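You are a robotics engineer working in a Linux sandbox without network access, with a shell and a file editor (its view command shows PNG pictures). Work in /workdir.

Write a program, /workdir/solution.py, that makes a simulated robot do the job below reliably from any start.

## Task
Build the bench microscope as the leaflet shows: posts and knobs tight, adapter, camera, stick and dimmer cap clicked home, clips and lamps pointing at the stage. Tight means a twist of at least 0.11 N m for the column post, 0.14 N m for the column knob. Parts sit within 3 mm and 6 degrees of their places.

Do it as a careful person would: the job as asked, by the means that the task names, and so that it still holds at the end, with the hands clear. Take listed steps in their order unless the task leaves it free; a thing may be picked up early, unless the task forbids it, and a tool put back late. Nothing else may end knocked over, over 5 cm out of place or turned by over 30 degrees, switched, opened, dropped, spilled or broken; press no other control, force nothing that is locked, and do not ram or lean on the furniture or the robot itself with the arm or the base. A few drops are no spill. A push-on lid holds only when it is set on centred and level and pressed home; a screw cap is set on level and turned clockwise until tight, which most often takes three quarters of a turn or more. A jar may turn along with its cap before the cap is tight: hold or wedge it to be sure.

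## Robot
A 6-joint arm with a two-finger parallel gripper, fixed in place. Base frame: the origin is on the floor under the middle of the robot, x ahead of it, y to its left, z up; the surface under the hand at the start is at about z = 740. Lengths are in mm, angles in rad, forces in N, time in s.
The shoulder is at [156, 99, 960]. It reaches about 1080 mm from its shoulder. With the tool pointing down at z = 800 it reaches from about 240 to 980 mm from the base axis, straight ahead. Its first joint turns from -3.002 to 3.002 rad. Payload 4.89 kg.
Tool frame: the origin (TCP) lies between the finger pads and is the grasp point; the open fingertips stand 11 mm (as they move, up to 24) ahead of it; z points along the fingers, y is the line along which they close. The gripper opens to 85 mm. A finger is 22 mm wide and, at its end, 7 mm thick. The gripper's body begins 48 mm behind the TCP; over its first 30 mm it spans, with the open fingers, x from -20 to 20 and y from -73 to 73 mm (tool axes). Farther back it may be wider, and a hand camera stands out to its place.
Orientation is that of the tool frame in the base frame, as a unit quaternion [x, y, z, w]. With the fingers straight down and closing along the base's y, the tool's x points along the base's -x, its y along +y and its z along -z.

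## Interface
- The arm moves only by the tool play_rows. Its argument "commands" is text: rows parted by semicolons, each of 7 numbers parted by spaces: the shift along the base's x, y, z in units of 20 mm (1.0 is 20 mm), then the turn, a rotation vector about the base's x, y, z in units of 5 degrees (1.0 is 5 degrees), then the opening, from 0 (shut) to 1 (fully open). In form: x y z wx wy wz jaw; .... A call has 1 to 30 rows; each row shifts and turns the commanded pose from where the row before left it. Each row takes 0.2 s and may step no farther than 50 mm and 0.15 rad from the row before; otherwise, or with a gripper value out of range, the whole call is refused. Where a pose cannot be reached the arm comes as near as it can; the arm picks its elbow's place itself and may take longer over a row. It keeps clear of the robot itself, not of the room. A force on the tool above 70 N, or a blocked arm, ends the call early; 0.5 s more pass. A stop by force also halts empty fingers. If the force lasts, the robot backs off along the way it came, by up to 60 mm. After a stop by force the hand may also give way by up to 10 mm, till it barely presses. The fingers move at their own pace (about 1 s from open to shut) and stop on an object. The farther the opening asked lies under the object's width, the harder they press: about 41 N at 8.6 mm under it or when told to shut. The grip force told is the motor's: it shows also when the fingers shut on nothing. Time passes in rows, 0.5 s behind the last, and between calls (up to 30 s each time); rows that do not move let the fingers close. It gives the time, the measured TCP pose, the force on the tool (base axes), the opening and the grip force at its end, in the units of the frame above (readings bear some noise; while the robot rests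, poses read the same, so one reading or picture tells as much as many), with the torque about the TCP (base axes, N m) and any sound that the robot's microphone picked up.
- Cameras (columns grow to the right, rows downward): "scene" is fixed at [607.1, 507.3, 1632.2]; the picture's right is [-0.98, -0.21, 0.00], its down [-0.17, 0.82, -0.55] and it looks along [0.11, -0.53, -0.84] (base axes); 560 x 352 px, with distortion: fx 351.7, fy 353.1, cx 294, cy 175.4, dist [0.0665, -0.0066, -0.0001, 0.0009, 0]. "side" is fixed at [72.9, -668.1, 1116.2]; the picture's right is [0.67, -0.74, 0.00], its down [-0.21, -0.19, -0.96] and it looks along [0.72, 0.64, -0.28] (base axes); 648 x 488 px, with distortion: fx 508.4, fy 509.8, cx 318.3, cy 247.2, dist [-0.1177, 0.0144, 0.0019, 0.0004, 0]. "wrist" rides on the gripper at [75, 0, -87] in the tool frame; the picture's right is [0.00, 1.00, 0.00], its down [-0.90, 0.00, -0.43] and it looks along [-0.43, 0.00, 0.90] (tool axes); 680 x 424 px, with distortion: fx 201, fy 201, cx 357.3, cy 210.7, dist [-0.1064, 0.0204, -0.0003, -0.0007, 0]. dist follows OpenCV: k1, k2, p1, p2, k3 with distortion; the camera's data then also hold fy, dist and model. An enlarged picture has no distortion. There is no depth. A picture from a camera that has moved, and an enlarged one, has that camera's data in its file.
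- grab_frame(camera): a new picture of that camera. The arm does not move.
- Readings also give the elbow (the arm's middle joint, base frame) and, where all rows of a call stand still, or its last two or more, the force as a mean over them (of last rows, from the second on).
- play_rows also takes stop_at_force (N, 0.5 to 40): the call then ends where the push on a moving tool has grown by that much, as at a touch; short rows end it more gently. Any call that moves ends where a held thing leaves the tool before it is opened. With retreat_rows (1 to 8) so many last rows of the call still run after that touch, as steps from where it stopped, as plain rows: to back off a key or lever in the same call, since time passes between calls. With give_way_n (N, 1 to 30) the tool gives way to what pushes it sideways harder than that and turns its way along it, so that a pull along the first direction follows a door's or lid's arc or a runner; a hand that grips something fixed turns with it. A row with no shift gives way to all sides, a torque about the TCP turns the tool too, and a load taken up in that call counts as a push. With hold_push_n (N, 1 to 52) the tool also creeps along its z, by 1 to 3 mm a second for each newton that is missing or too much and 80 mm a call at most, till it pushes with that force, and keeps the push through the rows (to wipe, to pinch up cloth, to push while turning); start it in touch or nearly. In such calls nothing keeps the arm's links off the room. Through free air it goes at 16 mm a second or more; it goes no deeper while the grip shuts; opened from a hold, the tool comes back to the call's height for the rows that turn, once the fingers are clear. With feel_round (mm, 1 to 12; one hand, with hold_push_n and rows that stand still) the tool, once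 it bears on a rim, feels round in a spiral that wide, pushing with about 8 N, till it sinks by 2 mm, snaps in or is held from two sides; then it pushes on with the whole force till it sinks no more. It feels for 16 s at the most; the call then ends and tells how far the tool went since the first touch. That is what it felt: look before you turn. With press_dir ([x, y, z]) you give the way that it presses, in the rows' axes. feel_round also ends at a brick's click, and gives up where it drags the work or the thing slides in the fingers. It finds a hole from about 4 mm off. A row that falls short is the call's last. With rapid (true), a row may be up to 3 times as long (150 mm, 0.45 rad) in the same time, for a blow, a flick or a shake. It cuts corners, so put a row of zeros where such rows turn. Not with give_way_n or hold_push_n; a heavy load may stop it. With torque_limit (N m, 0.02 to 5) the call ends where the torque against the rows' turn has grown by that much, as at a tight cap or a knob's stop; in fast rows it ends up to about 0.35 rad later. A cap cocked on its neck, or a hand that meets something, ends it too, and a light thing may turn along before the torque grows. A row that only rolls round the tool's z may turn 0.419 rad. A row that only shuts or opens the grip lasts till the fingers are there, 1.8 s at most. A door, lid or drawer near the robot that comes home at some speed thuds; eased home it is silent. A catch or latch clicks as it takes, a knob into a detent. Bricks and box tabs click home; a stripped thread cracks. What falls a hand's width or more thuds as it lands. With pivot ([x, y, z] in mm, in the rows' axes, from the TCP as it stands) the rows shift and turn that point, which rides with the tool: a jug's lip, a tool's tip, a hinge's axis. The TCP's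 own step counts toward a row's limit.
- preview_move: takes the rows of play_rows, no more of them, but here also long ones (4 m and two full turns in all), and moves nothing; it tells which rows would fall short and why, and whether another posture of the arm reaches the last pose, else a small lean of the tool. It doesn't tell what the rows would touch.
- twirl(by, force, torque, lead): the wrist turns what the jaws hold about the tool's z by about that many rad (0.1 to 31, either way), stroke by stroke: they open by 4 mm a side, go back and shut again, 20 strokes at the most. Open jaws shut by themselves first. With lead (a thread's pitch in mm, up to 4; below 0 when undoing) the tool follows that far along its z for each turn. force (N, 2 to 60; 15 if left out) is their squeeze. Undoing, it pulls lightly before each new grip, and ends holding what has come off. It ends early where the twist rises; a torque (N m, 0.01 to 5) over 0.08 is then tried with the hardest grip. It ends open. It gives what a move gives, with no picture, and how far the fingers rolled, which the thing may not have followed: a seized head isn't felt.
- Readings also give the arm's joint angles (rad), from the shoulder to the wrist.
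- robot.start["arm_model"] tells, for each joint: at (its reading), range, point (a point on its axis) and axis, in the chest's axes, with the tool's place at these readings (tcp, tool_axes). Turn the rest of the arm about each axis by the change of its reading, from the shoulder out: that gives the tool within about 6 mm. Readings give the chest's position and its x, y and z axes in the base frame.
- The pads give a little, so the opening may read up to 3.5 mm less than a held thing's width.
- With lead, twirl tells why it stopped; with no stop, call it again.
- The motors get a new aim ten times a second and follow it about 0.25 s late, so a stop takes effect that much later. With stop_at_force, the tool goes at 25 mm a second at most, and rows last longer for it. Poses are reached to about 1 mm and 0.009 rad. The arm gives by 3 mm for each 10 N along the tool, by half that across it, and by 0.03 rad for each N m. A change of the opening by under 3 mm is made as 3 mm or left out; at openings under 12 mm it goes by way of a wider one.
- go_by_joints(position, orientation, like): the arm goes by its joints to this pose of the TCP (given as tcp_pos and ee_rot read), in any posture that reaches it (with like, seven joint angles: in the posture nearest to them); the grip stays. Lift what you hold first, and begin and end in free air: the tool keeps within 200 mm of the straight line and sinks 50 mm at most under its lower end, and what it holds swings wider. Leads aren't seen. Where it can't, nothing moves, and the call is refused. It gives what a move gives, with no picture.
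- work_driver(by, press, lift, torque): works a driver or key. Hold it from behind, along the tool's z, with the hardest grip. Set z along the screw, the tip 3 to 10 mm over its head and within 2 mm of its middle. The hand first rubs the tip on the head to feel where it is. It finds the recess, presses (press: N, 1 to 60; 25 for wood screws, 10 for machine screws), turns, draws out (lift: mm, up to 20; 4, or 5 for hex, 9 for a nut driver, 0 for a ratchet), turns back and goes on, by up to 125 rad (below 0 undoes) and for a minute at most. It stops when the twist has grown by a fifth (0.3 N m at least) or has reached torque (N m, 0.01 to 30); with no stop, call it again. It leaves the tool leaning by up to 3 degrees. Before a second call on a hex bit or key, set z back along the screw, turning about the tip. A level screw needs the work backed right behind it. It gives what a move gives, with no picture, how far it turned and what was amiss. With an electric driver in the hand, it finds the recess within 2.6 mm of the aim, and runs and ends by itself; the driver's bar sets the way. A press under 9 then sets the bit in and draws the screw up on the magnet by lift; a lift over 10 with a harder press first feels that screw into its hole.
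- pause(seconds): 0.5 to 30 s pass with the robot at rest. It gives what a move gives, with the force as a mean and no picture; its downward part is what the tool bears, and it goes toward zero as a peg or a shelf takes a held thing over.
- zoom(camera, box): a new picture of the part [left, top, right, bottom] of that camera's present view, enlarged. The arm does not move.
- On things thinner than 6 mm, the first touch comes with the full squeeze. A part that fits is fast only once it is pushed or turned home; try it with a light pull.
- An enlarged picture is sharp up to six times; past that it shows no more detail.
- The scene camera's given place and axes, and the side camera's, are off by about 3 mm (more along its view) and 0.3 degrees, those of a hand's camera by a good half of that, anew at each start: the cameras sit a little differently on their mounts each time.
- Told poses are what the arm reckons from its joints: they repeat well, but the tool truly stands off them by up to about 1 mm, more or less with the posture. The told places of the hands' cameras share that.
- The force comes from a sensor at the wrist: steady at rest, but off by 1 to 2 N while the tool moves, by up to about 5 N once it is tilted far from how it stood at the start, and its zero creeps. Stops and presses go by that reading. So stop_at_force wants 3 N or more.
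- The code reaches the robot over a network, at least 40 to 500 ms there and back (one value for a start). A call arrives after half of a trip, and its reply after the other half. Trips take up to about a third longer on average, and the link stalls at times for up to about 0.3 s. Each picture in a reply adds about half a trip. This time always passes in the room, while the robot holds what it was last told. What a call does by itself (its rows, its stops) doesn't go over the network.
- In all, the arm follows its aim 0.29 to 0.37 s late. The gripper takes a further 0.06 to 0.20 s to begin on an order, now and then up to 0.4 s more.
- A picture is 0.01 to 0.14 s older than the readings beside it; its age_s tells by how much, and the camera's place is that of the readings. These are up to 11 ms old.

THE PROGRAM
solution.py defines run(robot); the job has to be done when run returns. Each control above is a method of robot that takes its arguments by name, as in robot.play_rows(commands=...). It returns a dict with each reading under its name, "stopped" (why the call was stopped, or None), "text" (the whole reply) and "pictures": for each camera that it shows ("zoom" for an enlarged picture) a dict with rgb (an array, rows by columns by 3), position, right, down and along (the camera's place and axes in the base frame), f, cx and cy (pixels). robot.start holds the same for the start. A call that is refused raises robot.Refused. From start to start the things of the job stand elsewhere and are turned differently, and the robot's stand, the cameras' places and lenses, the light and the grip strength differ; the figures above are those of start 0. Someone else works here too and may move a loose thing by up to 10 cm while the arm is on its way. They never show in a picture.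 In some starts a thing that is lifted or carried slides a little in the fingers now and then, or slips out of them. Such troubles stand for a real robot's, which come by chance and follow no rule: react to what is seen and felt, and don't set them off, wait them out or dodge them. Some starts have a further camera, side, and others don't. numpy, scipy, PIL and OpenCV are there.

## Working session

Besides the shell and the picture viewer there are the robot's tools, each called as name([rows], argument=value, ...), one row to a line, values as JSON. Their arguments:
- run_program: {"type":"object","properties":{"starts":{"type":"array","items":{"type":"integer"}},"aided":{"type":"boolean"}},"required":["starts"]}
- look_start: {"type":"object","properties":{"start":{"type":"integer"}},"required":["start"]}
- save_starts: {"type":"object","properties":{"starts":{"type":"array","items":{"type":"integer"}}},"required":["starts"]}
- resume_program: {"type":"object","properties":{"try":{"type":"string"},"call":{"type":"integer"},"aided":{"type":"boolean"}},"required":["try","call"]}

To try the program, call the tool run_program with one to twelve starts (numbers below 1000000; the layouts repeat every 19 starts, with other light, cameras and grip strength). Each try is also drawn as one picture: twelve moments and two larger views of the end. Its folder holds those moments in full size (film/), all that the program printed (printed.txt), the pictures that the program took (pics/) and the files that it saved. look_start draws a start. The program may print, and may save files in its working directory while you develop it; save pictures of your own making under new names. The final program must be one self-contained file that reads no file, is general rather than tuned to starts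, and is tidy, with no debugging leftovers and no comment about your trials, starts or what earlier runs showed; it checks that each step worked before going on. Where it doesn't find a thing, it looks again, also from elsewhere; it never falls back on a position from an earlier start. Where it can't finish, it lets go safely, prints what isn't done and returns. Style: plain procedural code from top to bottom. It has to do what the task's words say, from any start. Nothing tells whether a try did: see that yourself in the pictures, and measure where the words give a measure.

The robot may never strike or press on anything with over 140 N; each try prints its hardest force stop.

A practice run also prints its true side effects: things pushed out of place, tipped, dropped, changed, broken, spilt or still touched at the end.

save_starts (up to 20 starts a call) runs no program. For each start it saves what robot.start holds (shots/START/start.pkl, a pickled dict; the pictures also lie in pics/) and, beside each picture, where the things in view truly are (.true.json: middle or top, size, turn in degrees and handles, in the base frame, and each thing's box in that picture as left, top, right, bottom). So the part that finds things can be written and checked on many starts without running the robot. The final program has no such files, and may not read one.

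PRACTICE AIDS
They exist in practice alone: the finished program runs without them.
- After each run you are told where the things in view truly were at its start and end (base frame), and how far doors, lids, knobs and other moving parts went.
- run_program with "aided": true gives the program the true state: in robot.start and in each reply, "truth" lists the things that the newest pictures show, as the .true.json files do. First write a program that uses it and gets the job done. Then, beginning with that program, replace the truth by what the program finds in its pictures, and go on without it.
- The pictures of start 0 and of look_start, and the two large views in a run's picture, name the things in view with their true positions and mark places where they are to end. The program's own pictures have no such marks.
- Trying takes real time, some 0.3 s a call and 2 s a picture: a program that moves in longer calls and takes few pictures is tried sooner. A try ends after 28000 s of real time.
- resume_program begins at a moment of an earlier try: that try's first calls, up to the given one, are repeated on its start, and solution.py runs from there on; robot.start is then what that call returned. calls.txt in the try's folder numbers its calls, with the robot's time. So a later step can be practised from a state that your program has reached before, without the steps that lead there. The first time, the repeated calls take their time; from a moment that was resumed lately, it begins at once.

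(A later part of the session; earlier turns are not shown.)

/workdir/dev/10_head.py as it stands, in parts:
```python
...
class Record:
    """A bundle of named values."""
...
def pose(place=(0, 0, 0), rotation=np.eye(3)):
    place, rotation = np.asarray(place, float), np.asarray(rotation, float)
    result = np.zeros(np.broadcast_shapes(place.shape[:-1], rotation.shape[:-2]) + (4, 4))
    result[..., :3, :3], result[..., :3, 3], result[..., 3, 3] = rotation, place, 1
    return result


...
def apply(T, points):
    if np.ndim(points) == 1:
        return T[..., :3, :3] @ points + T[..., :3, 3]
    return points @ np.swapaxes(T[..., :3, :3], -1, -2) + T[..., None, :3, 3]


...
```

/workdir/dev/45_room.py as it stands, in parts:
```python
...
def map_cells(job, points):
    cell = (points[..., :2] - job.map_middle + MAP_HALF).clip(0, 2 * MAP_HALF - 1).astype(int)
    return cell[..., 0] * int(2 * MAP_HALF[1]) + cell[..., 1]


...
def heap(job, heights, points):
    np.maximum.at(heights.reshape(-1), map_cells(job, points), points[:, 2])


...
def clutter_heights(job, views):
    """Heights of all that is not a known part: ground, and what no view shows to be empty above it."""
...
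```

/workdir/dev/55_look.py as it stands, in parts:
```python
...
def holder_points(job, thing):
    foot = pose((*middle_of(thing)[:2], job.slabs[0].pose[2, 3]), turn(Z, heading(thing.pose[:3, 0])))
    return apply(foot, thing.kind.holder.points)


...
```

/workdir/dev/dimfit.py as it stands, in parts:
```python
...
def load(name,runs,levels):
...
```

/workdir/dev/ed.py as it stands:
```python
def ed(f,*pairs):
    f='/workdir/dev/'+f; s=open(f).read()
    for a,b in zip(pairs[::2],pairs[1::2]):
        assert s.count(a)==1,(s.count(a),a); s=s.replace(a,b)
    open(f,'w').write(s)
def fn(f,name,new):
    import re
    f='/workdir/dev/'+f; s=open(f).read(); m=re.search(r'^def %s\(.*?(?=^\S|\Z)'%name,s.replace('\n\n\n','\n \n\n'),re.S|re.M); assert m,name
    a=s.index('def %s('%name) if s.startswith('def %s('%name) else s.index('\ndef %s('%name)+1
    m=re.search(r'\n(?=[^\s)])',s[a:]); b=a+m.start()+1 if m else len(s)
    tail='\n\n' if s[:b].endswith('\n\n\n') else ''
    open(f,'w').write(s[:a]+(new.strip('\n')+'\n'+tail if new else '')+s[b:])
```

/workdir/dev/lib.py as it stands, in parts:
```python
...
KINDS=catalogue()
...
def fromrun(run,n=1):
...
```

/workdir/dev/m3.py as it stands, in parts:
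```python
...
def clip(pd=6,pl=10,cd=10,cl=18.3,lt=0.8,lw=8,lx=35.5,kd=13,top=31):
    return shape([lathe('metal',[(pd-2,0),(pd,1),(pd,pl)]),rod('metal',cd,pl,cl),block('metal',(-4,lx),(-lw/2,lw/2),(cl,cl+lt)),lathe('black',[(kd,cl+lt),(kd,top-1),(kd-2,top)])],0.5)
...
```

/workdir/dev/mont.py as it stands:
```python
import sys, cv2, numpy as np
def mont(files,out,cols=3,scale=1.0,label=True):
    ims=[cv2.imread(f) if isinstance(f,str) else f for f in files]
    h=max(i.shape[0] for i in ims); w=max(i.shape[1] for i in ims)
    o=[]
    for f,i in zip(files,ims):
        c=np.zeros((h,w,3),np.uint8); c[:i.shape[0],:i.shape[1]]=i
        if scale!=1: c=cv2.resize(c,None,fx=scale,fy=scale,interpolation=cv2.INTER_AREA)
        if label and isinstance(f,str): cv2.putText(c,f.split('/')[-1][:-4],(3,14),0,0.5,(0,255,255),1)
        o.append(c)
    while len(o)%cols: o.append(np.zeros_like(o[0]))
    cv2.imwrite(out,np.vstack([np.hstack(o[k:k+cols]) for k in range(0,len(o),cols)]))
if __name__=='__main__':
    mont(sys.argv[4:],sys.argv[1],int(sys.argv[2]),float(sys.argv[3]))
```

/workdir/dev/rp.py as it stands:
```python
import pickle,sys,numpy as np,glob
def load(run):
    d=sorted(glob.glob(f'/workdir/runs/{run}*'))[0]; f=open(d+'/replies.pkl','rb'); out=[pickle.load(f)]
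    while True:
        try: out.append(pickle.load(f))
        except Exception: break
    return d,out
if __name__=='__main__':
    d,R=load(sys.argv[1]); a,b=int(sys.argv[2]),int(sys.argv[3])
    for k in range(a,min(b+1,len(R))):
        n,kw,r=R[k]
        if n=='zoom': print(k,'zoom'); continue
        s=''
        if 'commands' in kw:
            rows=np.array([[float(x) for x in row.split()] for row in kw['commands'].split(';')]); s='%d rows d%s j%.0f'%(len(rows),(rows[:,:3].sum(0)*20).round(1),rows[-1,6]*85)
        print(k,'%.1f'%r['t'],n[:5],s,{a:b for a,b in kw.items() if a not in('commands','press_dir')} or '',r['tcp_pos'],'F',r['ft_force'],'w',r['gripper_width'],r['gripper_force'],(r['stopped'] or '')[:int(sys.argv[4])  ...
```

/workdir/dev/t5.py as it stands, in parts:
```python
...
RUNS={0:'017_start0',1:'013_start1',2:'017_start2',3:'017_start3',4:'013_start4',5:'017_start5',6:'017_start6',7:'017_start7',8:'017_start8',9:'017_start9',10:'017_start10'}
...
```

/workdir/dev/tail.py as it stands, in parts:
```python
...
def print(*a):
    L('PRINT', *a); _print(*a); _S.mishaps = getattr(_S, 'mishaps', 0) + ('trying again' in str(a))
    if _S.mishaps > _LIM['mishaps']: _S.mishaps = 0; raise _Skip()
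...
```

```bash
cd /workdir/dev; export OMP_NUM_THREADS=1 OPENBLAS_NUM_THREADS=1; grep -n "clutter_heights" *.py | head; sed -n '/^def take_stock/,/^def /p' 55_look.py; cat > e.py <<'E'
from lib import *
ims=[]
for run in ['035_start92','035_start95','035_start91','035_start89']:
    job=fromrun(run); job.things=[job.base]+job.found; t0=time.time()
    old=job.floor.copy(); new=clutter_heights(job,job.views)
    hp=lambda h:cv2.applyColorMap((((h-job.table).clip(0,170)/170)**0.6*255).astype(np.uint8),cv2.COLORMAP_TURBO)
    a=[]
    for h in (old,new):
        im=hp(h)
        for t in job.things: im.reshape(-1,3)[map_cells(job,apply(t.pose,t.kind.points))]=255
        a.append(cv2.resize(im[::-1,::-1],None,fx=0.55,fy=0.55,interpolation=cv2.INTER_AREA))
    ims.append(np.hstack(a)); print(run,time.time()-t0)
cv2.imwrite('/tmp/a.png',np.vstack(ims))
E
python e.py
```

```text
45_room.py:39:def clutter_heights(job, views):
55_look.py:160:    job.floor = clutter_heights(job, job.views)
def take_stock(job, first=None):
    """Finds all that lies loose in the sweep's pictures, beginning with one kind, and maps the rest.

    What is missing or doubtful after a first round is sought again, harder, with the other things known.
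    """
    before, fixed = job.things, [job.base, job.kit] + [step.part for step in job.steps if step.done]
    job.things, patch = list(fixed), (job.base.pose[:3, 3] + 45 * X, 235, 460)
    for effort in (1, 4):
        for kind in sorted(list(job.kinds.values())[3:], key=lambda kind: kind is not first):
            hints = [thing.pose for thing in before if thing.kind is kind]
            job.things = [thing for thing in job.things if thing in fixed or thing.kind is not kind or thing.belief > 0.5]
            for _ in range(kind.count - len(things_of(job, kind.name))):
                fit = search(job, kind, patch, job.views, job.things, hints, effort)
                if fit is None or fit.belief < (0.2 if kind.grips else 0.35):
                    break
                job.things.append(fit)
                if kind.name == 'stage plate' and abs(middle_of(fit)[2] - job.slabs[0].pose[2, 3] - 12) < 3:
                    under = pose(middle_of(fit) - 12 * Z, turn(Z, heading(fit.pose[:3, 0])))
                    job.things.append(Record(kind=job.kinds['stand'], pose=under, belief=1))
        before = job.things
    if job.holders is None:
        job.holders = np.vstack([np.zeros((0, 3))] + [holder_points(job, thing) for thing in job.things
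                                                      if thing.kind.holder and abs(thing.pose[2, 2]) > 0.995])
    job.floor = clutter_heights(job, job.views)
    heap(job, job.floor, job.holders)


def holder_points(job, thing):
035_start92 2.3506226539611816
035_start95 2.3680307865142822
035_start91 2.429457426071167
035_start89 2.3846418857574463
```

View /tmp/a.png

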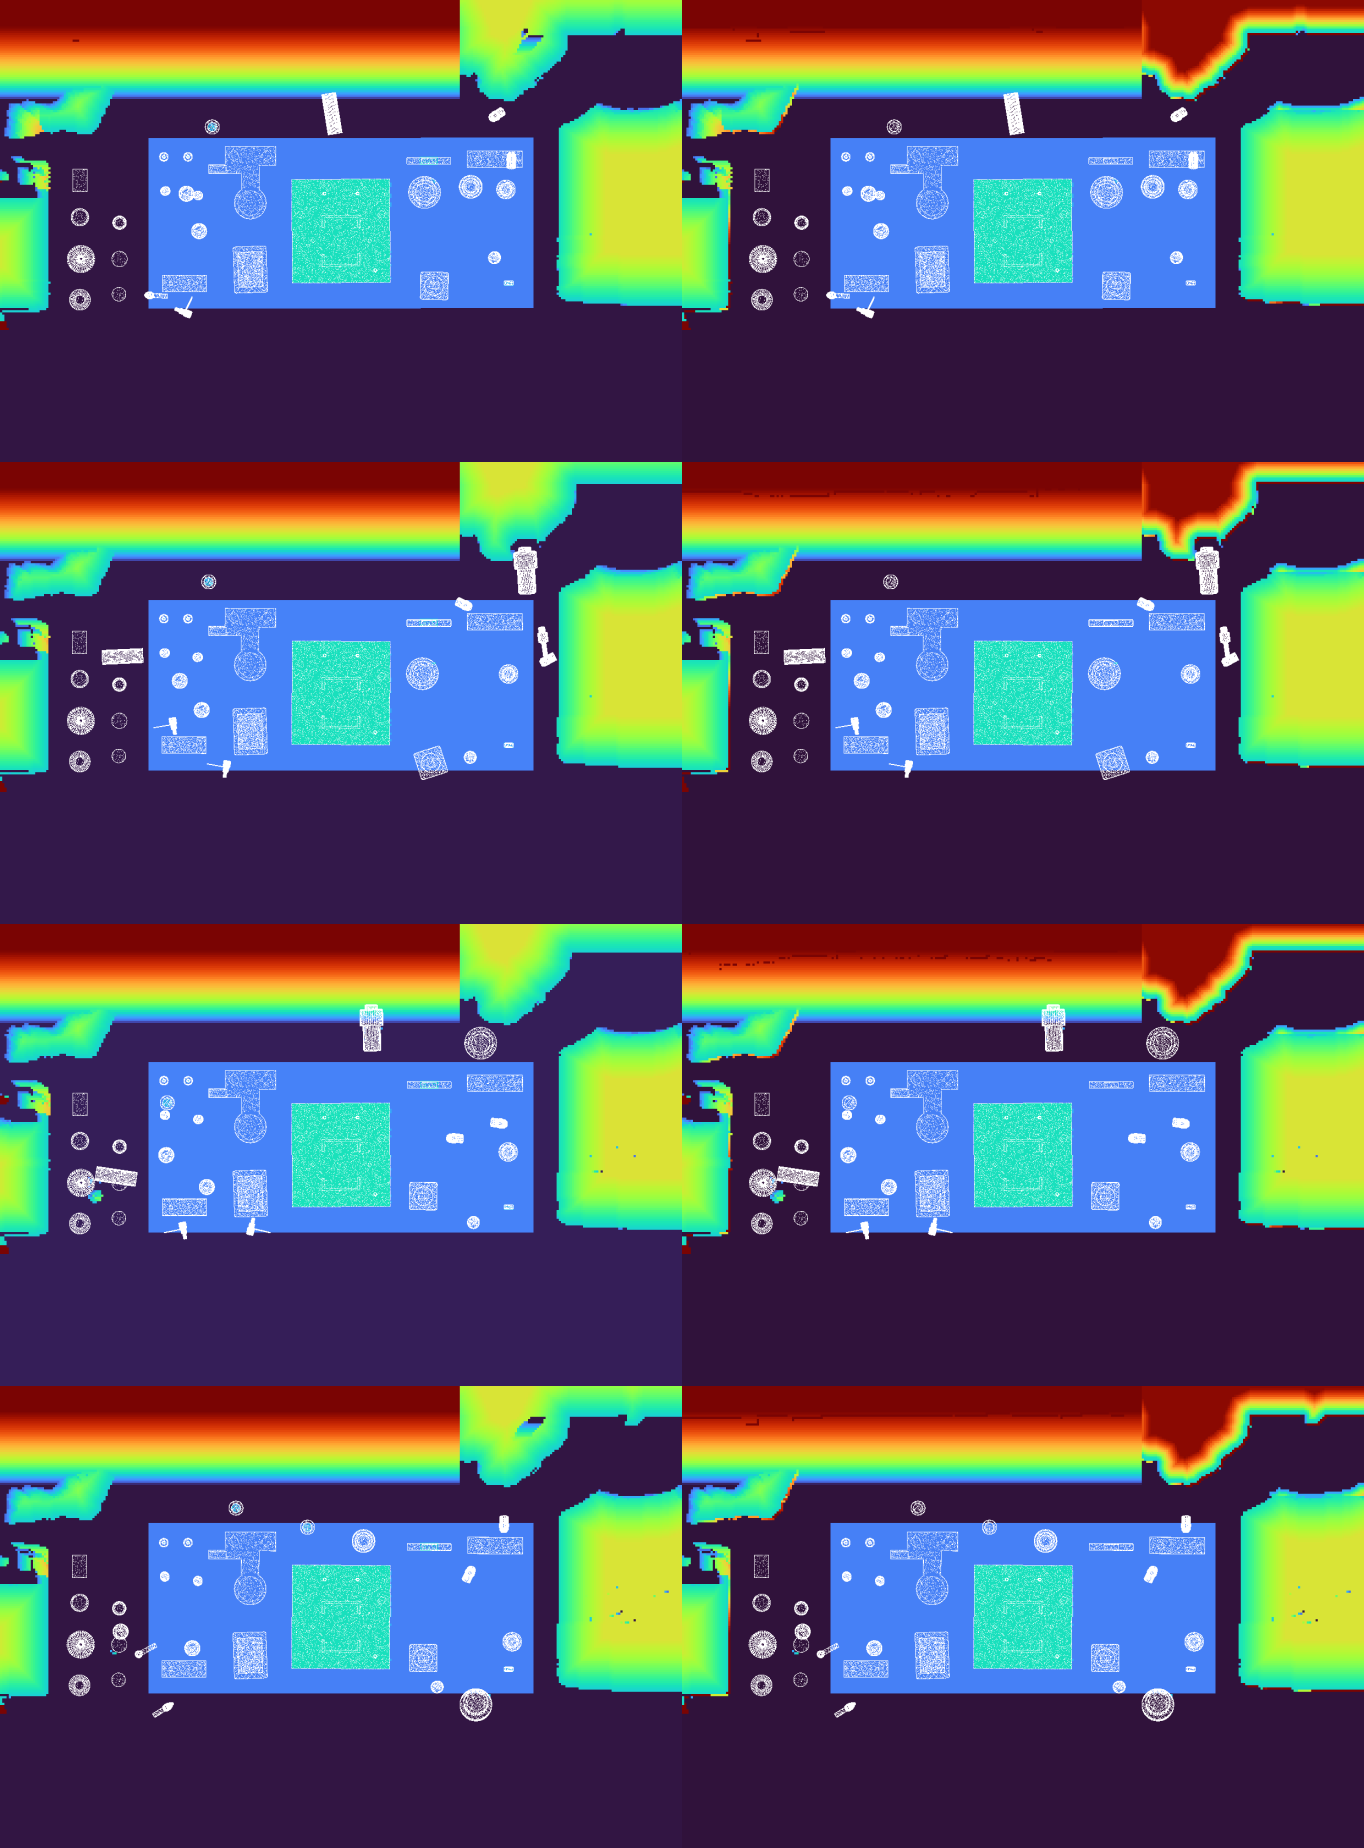

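```bash
cd /workdir/dev; diff bak/v022/45_room.py 45_room.py; cat 50_move.py; cat 55_look.py
```

```text
61c61
<     # No view tells the height of what is broad. Cloth and paper rise gently, and the floor does not rise at all.
---
>     # No view tells the height of what is broad. Beside the mat it is flat, and before the mat it is the floor.
64,69c64,69
<     slope = 22 + 2.2 * cv2.distanceTransform(taken, cv2.DIST_L2, 3)
<     rise = np.where(cv2.dilate(broad, np.ones((9, 9))) > 0, np.minimum(rise, np.minimum(slope, 70)), rise)
<     from_mat = columns - job.slabs[0].pose[:3, 3]
<     rise[from_mat[..., 0] < np.where(broad, -155, -193)] = 0
<     # The leaflet stands behind the mat and leans back; its paper is too like the table to be told by colour.
<     rise = np.maximum(rise, 1.3 * (from_mat[..., 0] - 226) * (from_mat[..., 1] > -215))
---
>     inward = 4 * cv2.distanceTransform(taken, cv2.DIST_L2, 3) * (cv2.dilate(broad, np.ones((9, 9))) > 0)
>     rise = np.where(inward > 0, np.minimum(rise, np.minimum(22 + 0.55 * inward, 70)), rise)
>     ahead, left, _ = np.moveaxis(columns - job.slabs[0].pose[:3, 3], -1, 0)
>     rise[ahead < np.where(broad, -155, -193)] = 0
>     # Behind the mat leans the leaflet, too like the table to be told by colour; next to it cloth is heaped steeply.
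>     rise = np.maximum(rise, np.where(left > -215, 1.3 * (ahead - 226), np.minimum(3.5 * inward, 165) * (ahead > 205)))
# ---------------------------------------------------------------- moving

TALLEST = 125


class Mishap(Exception):
    """A step did not go as planned."""


def note(job, reply):
    job.tool = pose(reply['tcp_pos'], Rotation.from_quat(reply['ee_rot']).as_matrix())
    job.width, job.force = reply['gripper_width'], np.array(reply['ft_force'], float)
    job.clicked = job.clicked or 'snap' in str(reply.get('heard'))
    return reply['stopped']


def play(job, path, **options):
    """Runs through poses, one to a row; returns why it stopped, or None."""
    for first in range(0, len(path), 30):
        poses = np.array([job.aim, *path[first:first + 30]])
        turns = Rotation.from_matrix(poses[1:, :3, :3] @ np.swapaxes(poses[:-1, :3, :3], 1, 2)).as_rotvec()
        rows = np.column_stack([np.diff(poses[:, :3, 3], axis=0) / 20, np.degrees(turns) / 5, np.full(len(turns), job.jaw / 85)])
        stopped = note(job, job.robot.play_rows(commands='; '.join(' '.join(f'{v:.4f}' for v in row) for row in rows), **options))
        astray = np.linalg.norm(job.tool[:3, 3] - poses[-1, :3, 3]) > 8 and 'hold_push_n' not in options
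        job.aim = job.tool if stopped or astray or 'hold_push_n' in options else poses[-1]
        if job.held and (job.width < 1.5 < job.held.pinch.width - 1 or 'left the tool' in str(stopped)):
            name, job.held, job.stale = job.held.kind.name, None, True
            raise Mishap(f'the {name} slipped out of the fingers')
        if stopped or astray:
            return stopped or 'the arm fell short'
    return None


def line(start, end, step, turn_step=0.14):
    """Poses from start to end in even steps."""
    shift, spin = end[:3, 3] - start[:3, 3], Rotation.from_matrix(end[:3, :3] @ start[:3, :3].T).as_rotvec()
    count = max(1, math.ceil(max(np.linalg.norm(shift) / step, np.linalg.norm(spin) / turn_step)))
    share = np.arange(1, count + 1)[:, None] / count
    return pose(start[:3, 3] + share * shift, Rotation.from_rotvec(share * spin).as_matrix() @ start[:3, :3])


def route(job, start, end):
    """Poses along an easy swing of the joints, with a gentle start and stop."""
    first, last = joints_for(job.arm, np.array([start, end]))[0]
    for count in range(2, 120):
        pace = np.minimum(np.minimum(np.arange(1, count + 1), np.arange(count, 0, -1)), 3)
        share = np.r_[0, np.cumsum(pace)][:, None] / pace.sum()
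        path = arm_points(job.arm, first + share * (last - first))[-1]
        path[:, :3, 3] += (1 - share) * (start[:3, 3] - path[0, :3, 3]) + share * (end[:3, 3] - path[-1, :3, 3])
        path[:, 2, 3] = start[2, 3] + share[:, 0] * (end[2, 3] - start[2, 3])
        turns = Rotation.from_matrix(path[1:, :3, :3] @ np.swapaxes(path[:-1, :3, :3], 1, 2)).magnitude()
        if turns.max() < 0.145 and np.linalg.norm(np.diff(path[:, :3, 3], axis=0), axis=1).max() < 48:
            break
    return path


def lift_needed(job, tools, jaw, tallest=TALLEST):
    """How much higher the tool would have to be to pass over everything, and over the tallest part wherever it is."""
    points = [apply(tools, hand_points(round(job.width), True)), link_points(job, tools)]
    points.append(apply(tools @ job.held.grip, job.held.kind.points[::4]) - 3 * Z if job.held else apply(tools, hand_points(jaw, True)))
    points = np.concatenate(points, -2)
    return np.maximum(15 - headroom(job, room(job), points)[..., -1], job.table + tallest - points[..., 2].min(-1))


def raised(job, tool, level):
    """The pose lifted to a level, and drawn in as far as the arm's reach asks."""
    tool = shifted(tool, max(level - tool[2, 3], 0) * Z)
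    tools = shifted(tool, -np.outer(np.arange(0, 120, 5), unit(tool[:3, 3] * (1, 1, 0))))
    return tools[np.argmax(joints_for(job.arm, tools)[1])]


def travel(job, target, jaw=85):
    """Goes to a pose: up as far as needed, across and down. An empty hand opens to jaw on the way."""
    path = route(job, job.aim, target)
    path = np.vstack([path[:1]] + [line(a, b, 14, 0.08) for a, b in zip(path, path[1:])])
    lift = lift_needed(job, path, jaw)
    level = np.max((path[:, 2, 3] + lift)[lift > 3], initial=0)
    start, end = raised(job, job.aim, level), raised(job, target, level)
    if start[2, 3] > job.aim[2, 3] + 1:
        go(job, line(job.aim, start, 25))
    job.jaw = job.jaw if job.held else jaw
    down = [end] + [*line(end, target, 25)] * int(end[2, 3] > target[2, 3] + 1)
    go(job, [*route(job, job.aim, end)[1:], *down, target])


def go(job, path):
    stopped = play(job, path)
    if stopped:
        raise Mishap(stopped)


def hover(job, tool, jaw=85):
    """Goes to high over a pose."""
    travel(job, raised(job, tool, tool[2, 3] + max(lift_needed(job, tool, jaw), 30)), jaw)


def steer(job, tool, *heights):
    """Comes down over a pose by stages, each taking out the error that the last has left; tells whether the way was free."""
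    for stage, height in enumerate(heights):
        job.aim = shifted(job.tool, (tool - job.tool)[:3, 3] * (1, 1, 0) * 0.4 * (stage > 0))
        if play(job, line(job.aim, shifted(tool, min(height, job.aim[2, 3] - tool[2, 3]) * Z), 4.5, 0.03), stop_at_force=4.5):
            return False
    return True


def come_down(job, tool, height):
    """Comes down from hovering, well in line before anything is near; tells whether the way was free."""
    clear = max(lift_needed(job, tool, round(job.jaw), 0), height + 8)
    if np.linalg.norm(job.tool[:2, 3] - tool[:2, 3]) > 6:
        go(job, line(job.aim, shifted(tool, max(clear, lift_needed(job, tool, round(job.jaw))) * Z), 10, 0.06))
    return steer(job, tool, clear, clear - 8, *[height] * int(clear > height + 9))


def lower(job, tool, *stages):
    """Goes straight down until it touches; each stage is a height over the pose and the mm per row till there."""
    for height, pace in stages:
        drop = job.aim[2, 3] - tool[2, 3] - height
        if drop > 0.3 and play(job, line(job.aim, shifted(job.aim, -drop * Z), pace), stop_at_force=4.5):
            break
    return job.tool[2, 3] - tool[2, 3]


def set_jaw(job, opening):
    job.jaw = opening
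    play(job, [job.aim])


def rise(job):
    """Goes straight up until the hand is clear of everything; lets go of what turns out to be held fast."""
    start = job.aim
    if job.held and all(play(job, shifted(start, np.outer([1, 2.5, 4, 5.5, 8, 12, 16], Z)), stop_at_force=force) for force in (8, 11)):
        play(job, [start])
        name = job.held.kind.name
        release(job, start @ job.held.grip, min(job.width + 10, 85))
        raise Mishap(f'the {name} does not come free')
    go(job, line(job.aim, raised(job, job.aim, job.aim[2, 3] + max(lift_needed(job, job.aim, round(job.jaw)), 5)), 20))


# ---------------------------------------------------------------- looking

VIEW_WAYS = np.vstack([turn(Z, np.arange(0, 360, 45)) @ turn(Y, 32) @ Z, turn(Y, -5) @ Z])


def picture(job, target, times):
    """An enlarged view, from the wrist camera, of what is around a point."""
    lens, size = job.lens, vec(*job.lens['rgb'].shape[1::-1])
    matrix = np.array([[lens['f'], 0, lens['cx']], [0, lens['fy'], lens['cy']], [0, 0, 1]])
    seen = apply(inverse(job.tool @ job.mount), target[None])
    pixel = cv2.projectPoints(seen, np.zeros(3), np.zeros(3), matrix, np.array(lens['dist'], float))[0].ravel()
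    half = size / 2 / times
    pixel = pixel.clip(half, size - half)
    box = [int(v) for v in (*(pixel - half), *(pixel + half))]
    return view_of(job, job.robot.zoom(camera='wrist', box=box)['pictures']['zoom'])


def picture_of(job, target, radius):
    distance = np.linalg.norm(apply(job.tool, job.mount[:3, 3]) - target)
    return picture(job, target, np.clip(distance / (radius + 12), 1.5, 5.5))


def view_pose(job, target, way, distance, yaw=0):
    """A free pose, within reach, from which the camera sees the target from about the given way; or None."""
    for back in range(0, 300, 30):
        eyes = target + np.outer(distance + np.arange(0, 200, 20), way) - back * unit(target * (1, 1, 0))
        rays = (target - eyes) @ turn(Z, yaw)
        ahead = np.degrees(np.arctan2(rays[:, 0], -rays[:, 2]))
        for pitch in (ahead - ahead.clip(2, 12), ahead + 6):
            rotations = turn(Z, yaw) @ turn(Y, -pitch) @ DOWN
            tools = pose(eyes - rotations @ job.mount[:3, 3], rotations)
            tools = tools[joints_for(job.arm, tools)[1]]
            tools = tools[lift_needed(job, tools, 85) < 0] if len(tools) else tools
            if len(tools):
                return tools[0]
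    return None


def close_views(job, thing, count):
    """Pictures of a thing from nearby, from different sides on which little is in the way."""
    target, marks = middle_of(thing), apply(thing.pose, spread(thing.kind.skin[:, :3], 40))
    near = [other for other in job.things if other is not thing and np.linalg.norm(middle_of(other) - target) < 200]
    tools = [view_pose(job, target, way, 165 + thing.kind.radius) for way in VIEW_WAYS]
    tools = np.array([tool for tool in tools if tool is not None]).reshape(-1, 4, 4)
    eyes, merit, views = apply(tools, job.mount[:3, 3]), np.ones(len(tools)), []
    for k, eye in enumerate(eyes):
        covered = [hidden(other.kind.solids, apply(inverse(other.pose), marks), apply(inverse(other.pose), eye)) for other in near]
        breadth = np.maximum(frontality(thing.kind, apply(inverse(thing.pose), eye)), 0).mean()
        merit[k] = (1.2 - np.mean(np.any(covered, 0))) * math.sqrt(breadth) * 600 / (100 + np.linalg.norm(eye - target))
    for _ in range(min(count, len(tools))):
        k = np.argmax(merit - np.linalg.norm(tools[:, :3, 3] - job.tool[:3, 3], axis=1) / 2000 + job.random.uniform(0, 0.05, len(merit)))
        travel(job, tools[k])
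        views.append(picture_of(job, target, 1.15 * thing.kind.radius))
        merit = merit * np.minimum(angle_between(eyes - target, eyes[k] - target) / 42, 1)
    return views


def guess_mat_colour(view):
    """The colour that is common in a picture, along with the table's colour as it goes with it."""
    pixels = np.log(view.image[::6, ::6].reshape(-1, 3) + 1.0)
    trials = spread(pixels[pixels.min(1) > 4], 300)
    counts = []
    for wanted in (trials, np.minimum(trials + np.log(1.38 * vec(*COLOURS['table'][0][0])), math.log(256))):
        miss = pixels - wanted[:, None]
        counts.append(np.sum((np.ptp(miss, axis=2) < 0.07) & (np.abs(miss.mean(2)) < 0.15), 1))
    return np.exp(trials[np.argmax(np.minimum(*counts))])


def find_base(job):
    """Looks over the bench from high up, from one place after another, for the base plate."""
    for x, y in ((680, -40), (680, 220), (680, -300), (520, -40), (820, -40)):
        target = vec(x, y, job.table)
        tool = view_pose(job, target, turn(Y, -10) @ Z, 460)
        if tool is None:
            continue
        travel(job, tool)
        view = picture(job, target, 1.4)
        job.colours = colour_table(guess_mat_colour(view))
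        base = search(job, job.kinds['base'], (target, 200, 260), [view], [])
        if base and base.belief > 0.25:
            base.pose = pose(middle_of(base) * (1, 1, 0) + (job.table + BASE_OVER_TABLE) * Z, turn(Z, heading(base.pose[:3, 0])))
            return base
    raise Mishap('the base plate is nowhere to be seen')


def calibrate(job, views):
    """Fits the base plate, whichever way round it is, and the camera's seat on the hand together."""
    fits = [refine(job, job.base.kind, job.base.pose @ pose(rotation=turn(Z, yaw)), views, [], (8, 6, 4, 3, 2, 1.2, 0.8, 0.6),
                   calibrate=True) for yaw in (0, 90, 180, 270)]
    fit = max(fits, key=lambda fit: fit.edges)
    if fit.edges < 0.5:
        raise Mishap('the base plate is not seen clearly')
    job.mount_error = job.mount_error @ fit.mount_change
    for view in views:
        view.pose = view.told @ job.mount_error
    job.base.pose = pose(fit.pose[:3, 3], turn(Z, heading(fit.pose[:3, 0])))
    job.table = job.base.pose[2, 3] - BASE_OVER_TABLE


def sweep(job):
    """Pictures of the whole bench, row by row."""
    views, offset = [], job.random.uniform(-30, 30, 3) * bool(job.views)
    for row, x in enumerate((-170, -80, 10, 100, 190)):
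        for y in np.arange(-380 + 45 * (row % 2), 440, 180)[::(-1) ** row]:
            target = apply(job.base.pose, vec(x, y, -BASE_OVER_MAT) + offset)
            tool = view_pose(job, target, turn(Y, -8) @ Z, 315)
            if tool is not None:
                travel(job, tool)
                views.append(picture(job, target, 2.2))
    return views


def learn_bench(job):
    """Finds the base plate and the mat, and learns the camera's seat and the colours."""
    job.base = find_base(job)
    views = []
    for yaw, lean in ((-100, 15), (0, 38), (0, -12), (100, 15)):
        tool = view_pose(job, job.base.pose[:3, 3], turn(Z, yaw) @ turn(Y, -lean) @ Z, 250, yaw)
        if tool is not None:
            travel(job, tool)
            views.append(picture(job, job.base.pose[:3, 3], 2))
    calibrate(job, views)
    job.views = sweep(job)
    calibrate(job, views + job.views)
    job.map_middle, job.things = job.base.pose[:2, 3], [job.base]
    around = apply(job.base.pose, grid(-BASE_OVER_MAT * Z, 130, 300, 8))
    pixels = [view.image[tuple(project(view, around[in_sight(view, around, job.things)])[0].astype(int).T[::-1])] for view in job.views]
    job.colours = colour_table(np.median(np.vstack(pixels), 0))
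    mat, flat = job.kinds['mat'], vec(20, 20, 0.01, 0.01, 0.01, 3)
    starts = job.base.pose @ pose(grid(-BASE_OVER_MAT * Z, 30, 30, 30))
    fits = [refine(job, mat, start, job.views, job.things, (20, 12, 8, 4, 2, 1), flat) for start in starts]
    job.slabs = [max(fits, key=lambda fit: fit.edges), job.base]
    beside = shifted(job.slabs[0].pose, (BASE_OVER_MAT - BASE_OVER_TABLE) * Z)
    job.kit = refine(job, job.kinds['cleaning kit'], beside, job.views, [], (8, 5, 3, 2), vec(8, 8, 0.01, 0.01, 0.01, 1))


def take_stock(job, first=None):
    """Finds all that lies loose in the sweep's pictures, beginning with one kind, and maps the rest.

    What is missing or doubtful after a first round is sought again, harder, with the other things known.
    """
    before, fixed = job.things, [job.base, job.kit] + [step.part for step in job.steps if step.done]
    job.things, patch = list(fixed), (job.base.pose[:3, 3] + 45 * X, 235, 460)
    for effort in (1, 4):
        for kind in sorted(list(job.kinds.values())[3:], key=lambda kind: kind is not first):
            hints = [thing.pose for thing in before if thing.kind is kind]
            job.things = [thing for thing in job.things if thing in fixed or thing.kind is not kind or thing.belief > 0.5]
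            for _ in range(kind.count - len(things_of(job, kind.name))):
                fit = search(job, kind, patch, job.views, job.things, hints, effort)
                if fit is None or fit.belief < (0.2 if kind.grips else 0.35):
                    break
                job.things.append(fit)
                if kind.name == 'stage plate' and abs(middle_of(fit)[2] - job.slabs[0].pose[2, 3] - 12) < 3:
                    under = pose(middle_of(fit) - 12 * Z, turn(Z, heading(fit.pose[:3, 0])))
                    job.things.append(Record(kind=job.kinds['stand'], pose=under, belief=1))
        before = job.things
    if job.holders is None:
        job.holders = np.vstack([np.zeros((0, 3))] + [holder_points(job, thing) for thing in job.things
                                                      if thing.kind.holder and abs(thing.pose[2, 2]) > 0.995])
    job.floor = clutter_heights(job, job.views)
    heap(job, job.floor, job.holders)


def holder_points(job, thing):
    foot = pose((*middle_of(thing)[:2], job.slabs[0].pose[2, 3]), turn(Z, heading(thing.pose[:3, 0])))
    return apply(foot, thing.kind.holder.points)


def follow_base(job):
    """If the sweep's pictures show that the base plate has been moved, moves all that is built on it along."""
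    built, old = [job.base] + [step.part for step in job.steps if step.done], job.base.pose
    stays = refine(job, job.base.kind, old, job.views, built[1:], (1, 0.8), vec(0.5, 0.5, 0.01, 0.01, 0.01, 0.3))
    if stays.edges > 0.45:
        return
    whole = kind_of([solid(body.stuff, apply(inverse(old) @ thing.pose, body.corners)) for thing in built for body in thing.kind.solids], 0)
    for view in job.views:
        prepare(view, [])
    poses = pose(grid(old[:3, 3], 150, 150, 10)[:, None], turn(Z, np.arange(0, 360, 8))).reshape(-1, 4, 4)
    poses = distinct(whole, poses[np.argsort(-rate(job, whole, poses, job.views, 8))[:3000]], 25, 40)
    poses = climb(job, whole, poses, job.views, (6, 4, 3, 2, 1.5), vec(1, 1, 0, 0, 0, 1))[0][:4]
    fit = max((refine(job, job.base.kind, place, job.views, [], (4, 3, 2, 1.2, 0.8), vec(10, 10, 0.01, 0.01, 0.01, 10))
               for place in poses), key=lambda fit: fit.edges)
    if fit.edges > stays.edges + 0.1:
        for thing in built:
            thing.pose = fit.pose @ inverse(old) @ thing.pose


def survey(job, first):
    job.views, job.stale = sweep(job), False
    follow_base(job)
    take_stock(job, first)


def things_of(job, name):
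    return [thing for thing in job.things if thing.kind.name == name]


def others_than(job, thing):
    return [other for other in job.things if other is not thing]


def squared_up(job, fit, views, others):
    """The fit of a part that seems to stand upright, made exactly so if the views agree."""
    if fit.kind.reversible and fit.pose[2, 2] < -0.5:
        fit.pose = fit.pose @ pose(2 * fit.kind.middle, turn(X, 180))
    if angle_between(fit.pose[:3, 2], Z) > 4:
        return fit.pose
    place = nudged(fit.pose, 0, rotation_onto(fit.pose[:3, 2], Z), fit.kind.key.middle)
    upright = refine(job, fit.kind, place, views, others, (1.5, 1, 0.7, 0.5), vec(1, 1, 1, 0.01, 0.01, 2))
    return upright.pose if upright.edges > 0.9 * fit.edges else fit.pose


def inspect(job, thing, count=3):
    """Looks closely at a part and corrects its pose; tells whether it is there."""
    others = others_than(job, thing)
    for count in (count, 3):
        views = close_views(job, thing, count)
        fit = search(job, thing.kind, (apply(thing.pose, thing.kind.key.middle), 25, 25), views, others, [thing.pose])
        if fit is None or fit.belief < 0.22:
            return False
        moved = np.linalg.norm(middle_of(fit) - middle_of(thing))
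        thing.pose, thing.belief = squared_up(job, fit, views, others), fit.belief
        if moved < 12 and fit.belief > 0.38:
            break
    return fit.belief > 0.3


def locate(job, step, wanted):
    """A part for the step, freshly seen: one that has fallen on the base plate, else the wanted one if it gave no trouble."""
    def preference(thing):
        trouble = sum(np.linalg.norm(failed[:3, 3] - middle_of(thing)) < thing.kind.radius + 20 for failed in job.failures)
        on_base = ground(job, middle_of(thing)[None])[0] > job.base.pose[2, 3] - 1
        return engaged(job, step, thing.pose), 4 * on_base - trouble, thing is wanted, thing.belief

    for _ in range(4):
        if job.stale:
            survey(job, step.kind)
        used = [other.part for other in job.steps if other.done]
        loose = [thing for thing in job.things if thing.kind is step.kind and thing not in used]
        if loose:
            thing = max(loose, key=preference)
            if inspect(job, thing, 2 if engaged(job, step, thing.pose) else 3):
                return thing
            job.mirages.append(thing)
        job.stale = True
    return None
```

```bash
cd /workdir/dev; export OMP_NUM_THREADS=1 OPENBLAS_NUM_THREADS=1; python - <<'E'
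from ed import *
ed('45_room.py',"""    inward = 4 * cv2.distanceTransform(taken, cv2.DIST_L2, 3) * (cv2.dilate(broad, np.ones((9, 9))) > 0)
    rise = np.where(inward > 0, np.minimum(rise, np.minimum(22 + 0.55 * inward, 70)), rise)
""","""    by_broad = cv2.dilate(broad, np.ones((9, 9))) > 0
    inward = 4 * cv2.distanceTransform(taken, cv2.DIST_L2, 3) * by_broad
    rise = np.where(by_broad, np.minimum(rise, np.minimum(22 + 0.55 * inward, 70)), rise)
""")
E
cat > e.py <<'E'
from t5 import *
for i in map(int,sys.argv[1:]):
    job=fromrun(RUNS[i]); p=f'/workdir/data/{i}/found2.pkl'; f=pickle.load(open(p,'rb'))
    job.things=[job.base]+[Record(kind=KINDS[n],pose=T,belief=b) for n,T,b in f[0][1:]]
    job.holders = np.vstack([np.zeros((0, 3))] + [holder_points(job, thing) for thing in job.things if thing.kind.holder and abs(thing.pose[2, 2]) > 0.995])
    job.floor=clutter_heights(job,job.views); heap(job,job.floor,job.holders)
    pickle.dump((f[0],job.floor.astype(np.float16),f[2]),open(p,'wb'))
E
(python e.py 0 1 2 3 4 5 6 7 8 9 & python e.py 10 11 12 13 14 15 16 17 18; wait); (timeout 500 python t4.py 0 15 5 3 > /tmp/o1 & timeout 500 python t4.py 9 13 16 18 > /tmp/o2; wait); cat /tmp/o1 /tmp/o2
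```

```text
L0 44s
   stage clip (-75 301 -10 t94 y100) | [direct None] park c8.9 w13 l262 o19/19 t5/8(-71 -145 -12 t90 y44) | c13.5 w13 l322 o19/19 t53/38 2s
   side lamp (120 -365 -16 t92 y-82) | [direct None] park c10.9 w72 l75 o82/82 t10/15(-5 -249 -9 t90 y-120) | c14.2 w18 l60 o28/54 t30/60 | adjust 75 c5.7 w16 l0 o26/26 t0/0 2s
   zoom lens (181 -340 -12 t83 y-22) | [direct None] park c4.7 w32 l105 o42/42 t22/22(84 170 -2 t83 y-0) | c4.3 w42 l45 o52/52 t38/45 3s
L15 35s
   stage clip (-152 284 -11 t89 y100) | [direct 22.2] park c9.3 w6 l277 o24/24 t7/8(-65 -225 -12 t90 y-96) | c11.9 w13 l330 o19/19 t60/30 2s
   stage clip (-115 159 -13 t88 y-103) | c13.9 w13 l60 o19/19 t30/60 0s
   zoom lens (189 -57 -6 t89 y-82) | [direct None] park c5.7 w42 l105 o52/52 t16/22(72 -198 -2 t83 y-0) | c4.4 w42 l45 o52/52 t38/45 3s
L5 46s
   stage clip (-153 231 -11 t91 y78) | [direct 21.1] park c6.6 w31 l90 o41/41 t4/4(-42 -168 -12 t90 y4) | c13.6 w13 l322 o19/19 t53/38 2s
L3 44s
   stage clip (-130 255 -9 t96 y162) | [direct None] park c10.4 w31 l277 o37/41 t7/3(-26 -226 -12 t90 y24) | c13.5 w13 l322 o19/19 t53/38 2s
L9 46s
   stage clip (-75 282 -12 t88 y119) | [direct 17.1] park c7.8 w13 l262 o23/23 t10/8(22 -206 -12 t90 y24) | c11.8 w13 l330 o19/19 t60/30 1s
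   column knob (-6 361 -17 t72 y104) | [direct None] park c5.3 w28 l270 o38/38 t18/18(27 166 -8 t72 y180) | c7.8 w28 l330 o38/38 t42/30 | adjust 0 c5.3 w28 l0 o38/38 t0/0 6s
L13 51s
   stage clip (-68 368 5 t179 y-62) | [direct None] park c13.4 w6 l150 o24/24 t31/60(18 -250 -12 t90 y-156) | [direct 22.0] park c6.2 w31 l277 o41/41 t3/3(-23 -241 -12 t90 y44) | c11.5 w13 l330 o19/19 t60/30 6s
   column knob (-27 401 -3 t179 y-172) | [direct None] park c9.5 w20 l240 o30/30 t60/30(73 182 -4 t90 y50) | c9.0 w28 l330 o38/38 t60/30 | adjust 0 c5.3 w28 l0 o38/38 t0/0 6s
L16 39s
   stage clip (-144 303 -19 t91 y-24) | [direct None] park c12.6 w0 l142 o11/11 t33/57(-14 312 -12 t90 y-116) | c12.4 w13 l330 o19/19 t60/30 3s
   spacer tube (250 22 -13 t90 y115) | [direct None] park c2.8 w26 l90 o36/36 t0/0(6 -282 -5 t90 y-40) | c5.8 w26 l60 o36/36 t30/60 4s
L18 46s
   stage clip (-87 372 -21 t84 y-65) | [direct 19.5] park c9.2 w31 l120 o41/41 t13/34(-30 260 -12 t90 y4) | c11.5 w13 l330 o19/19 t60/30 1s
   stage clip (-126 274 -11 t91 y163) | [direct None] park c10.0 w0 l82 o11/11 t2/3(-30 260 -12 t90 y4) | c12.0 w13 l330 o19/19 t60/30 2s
```

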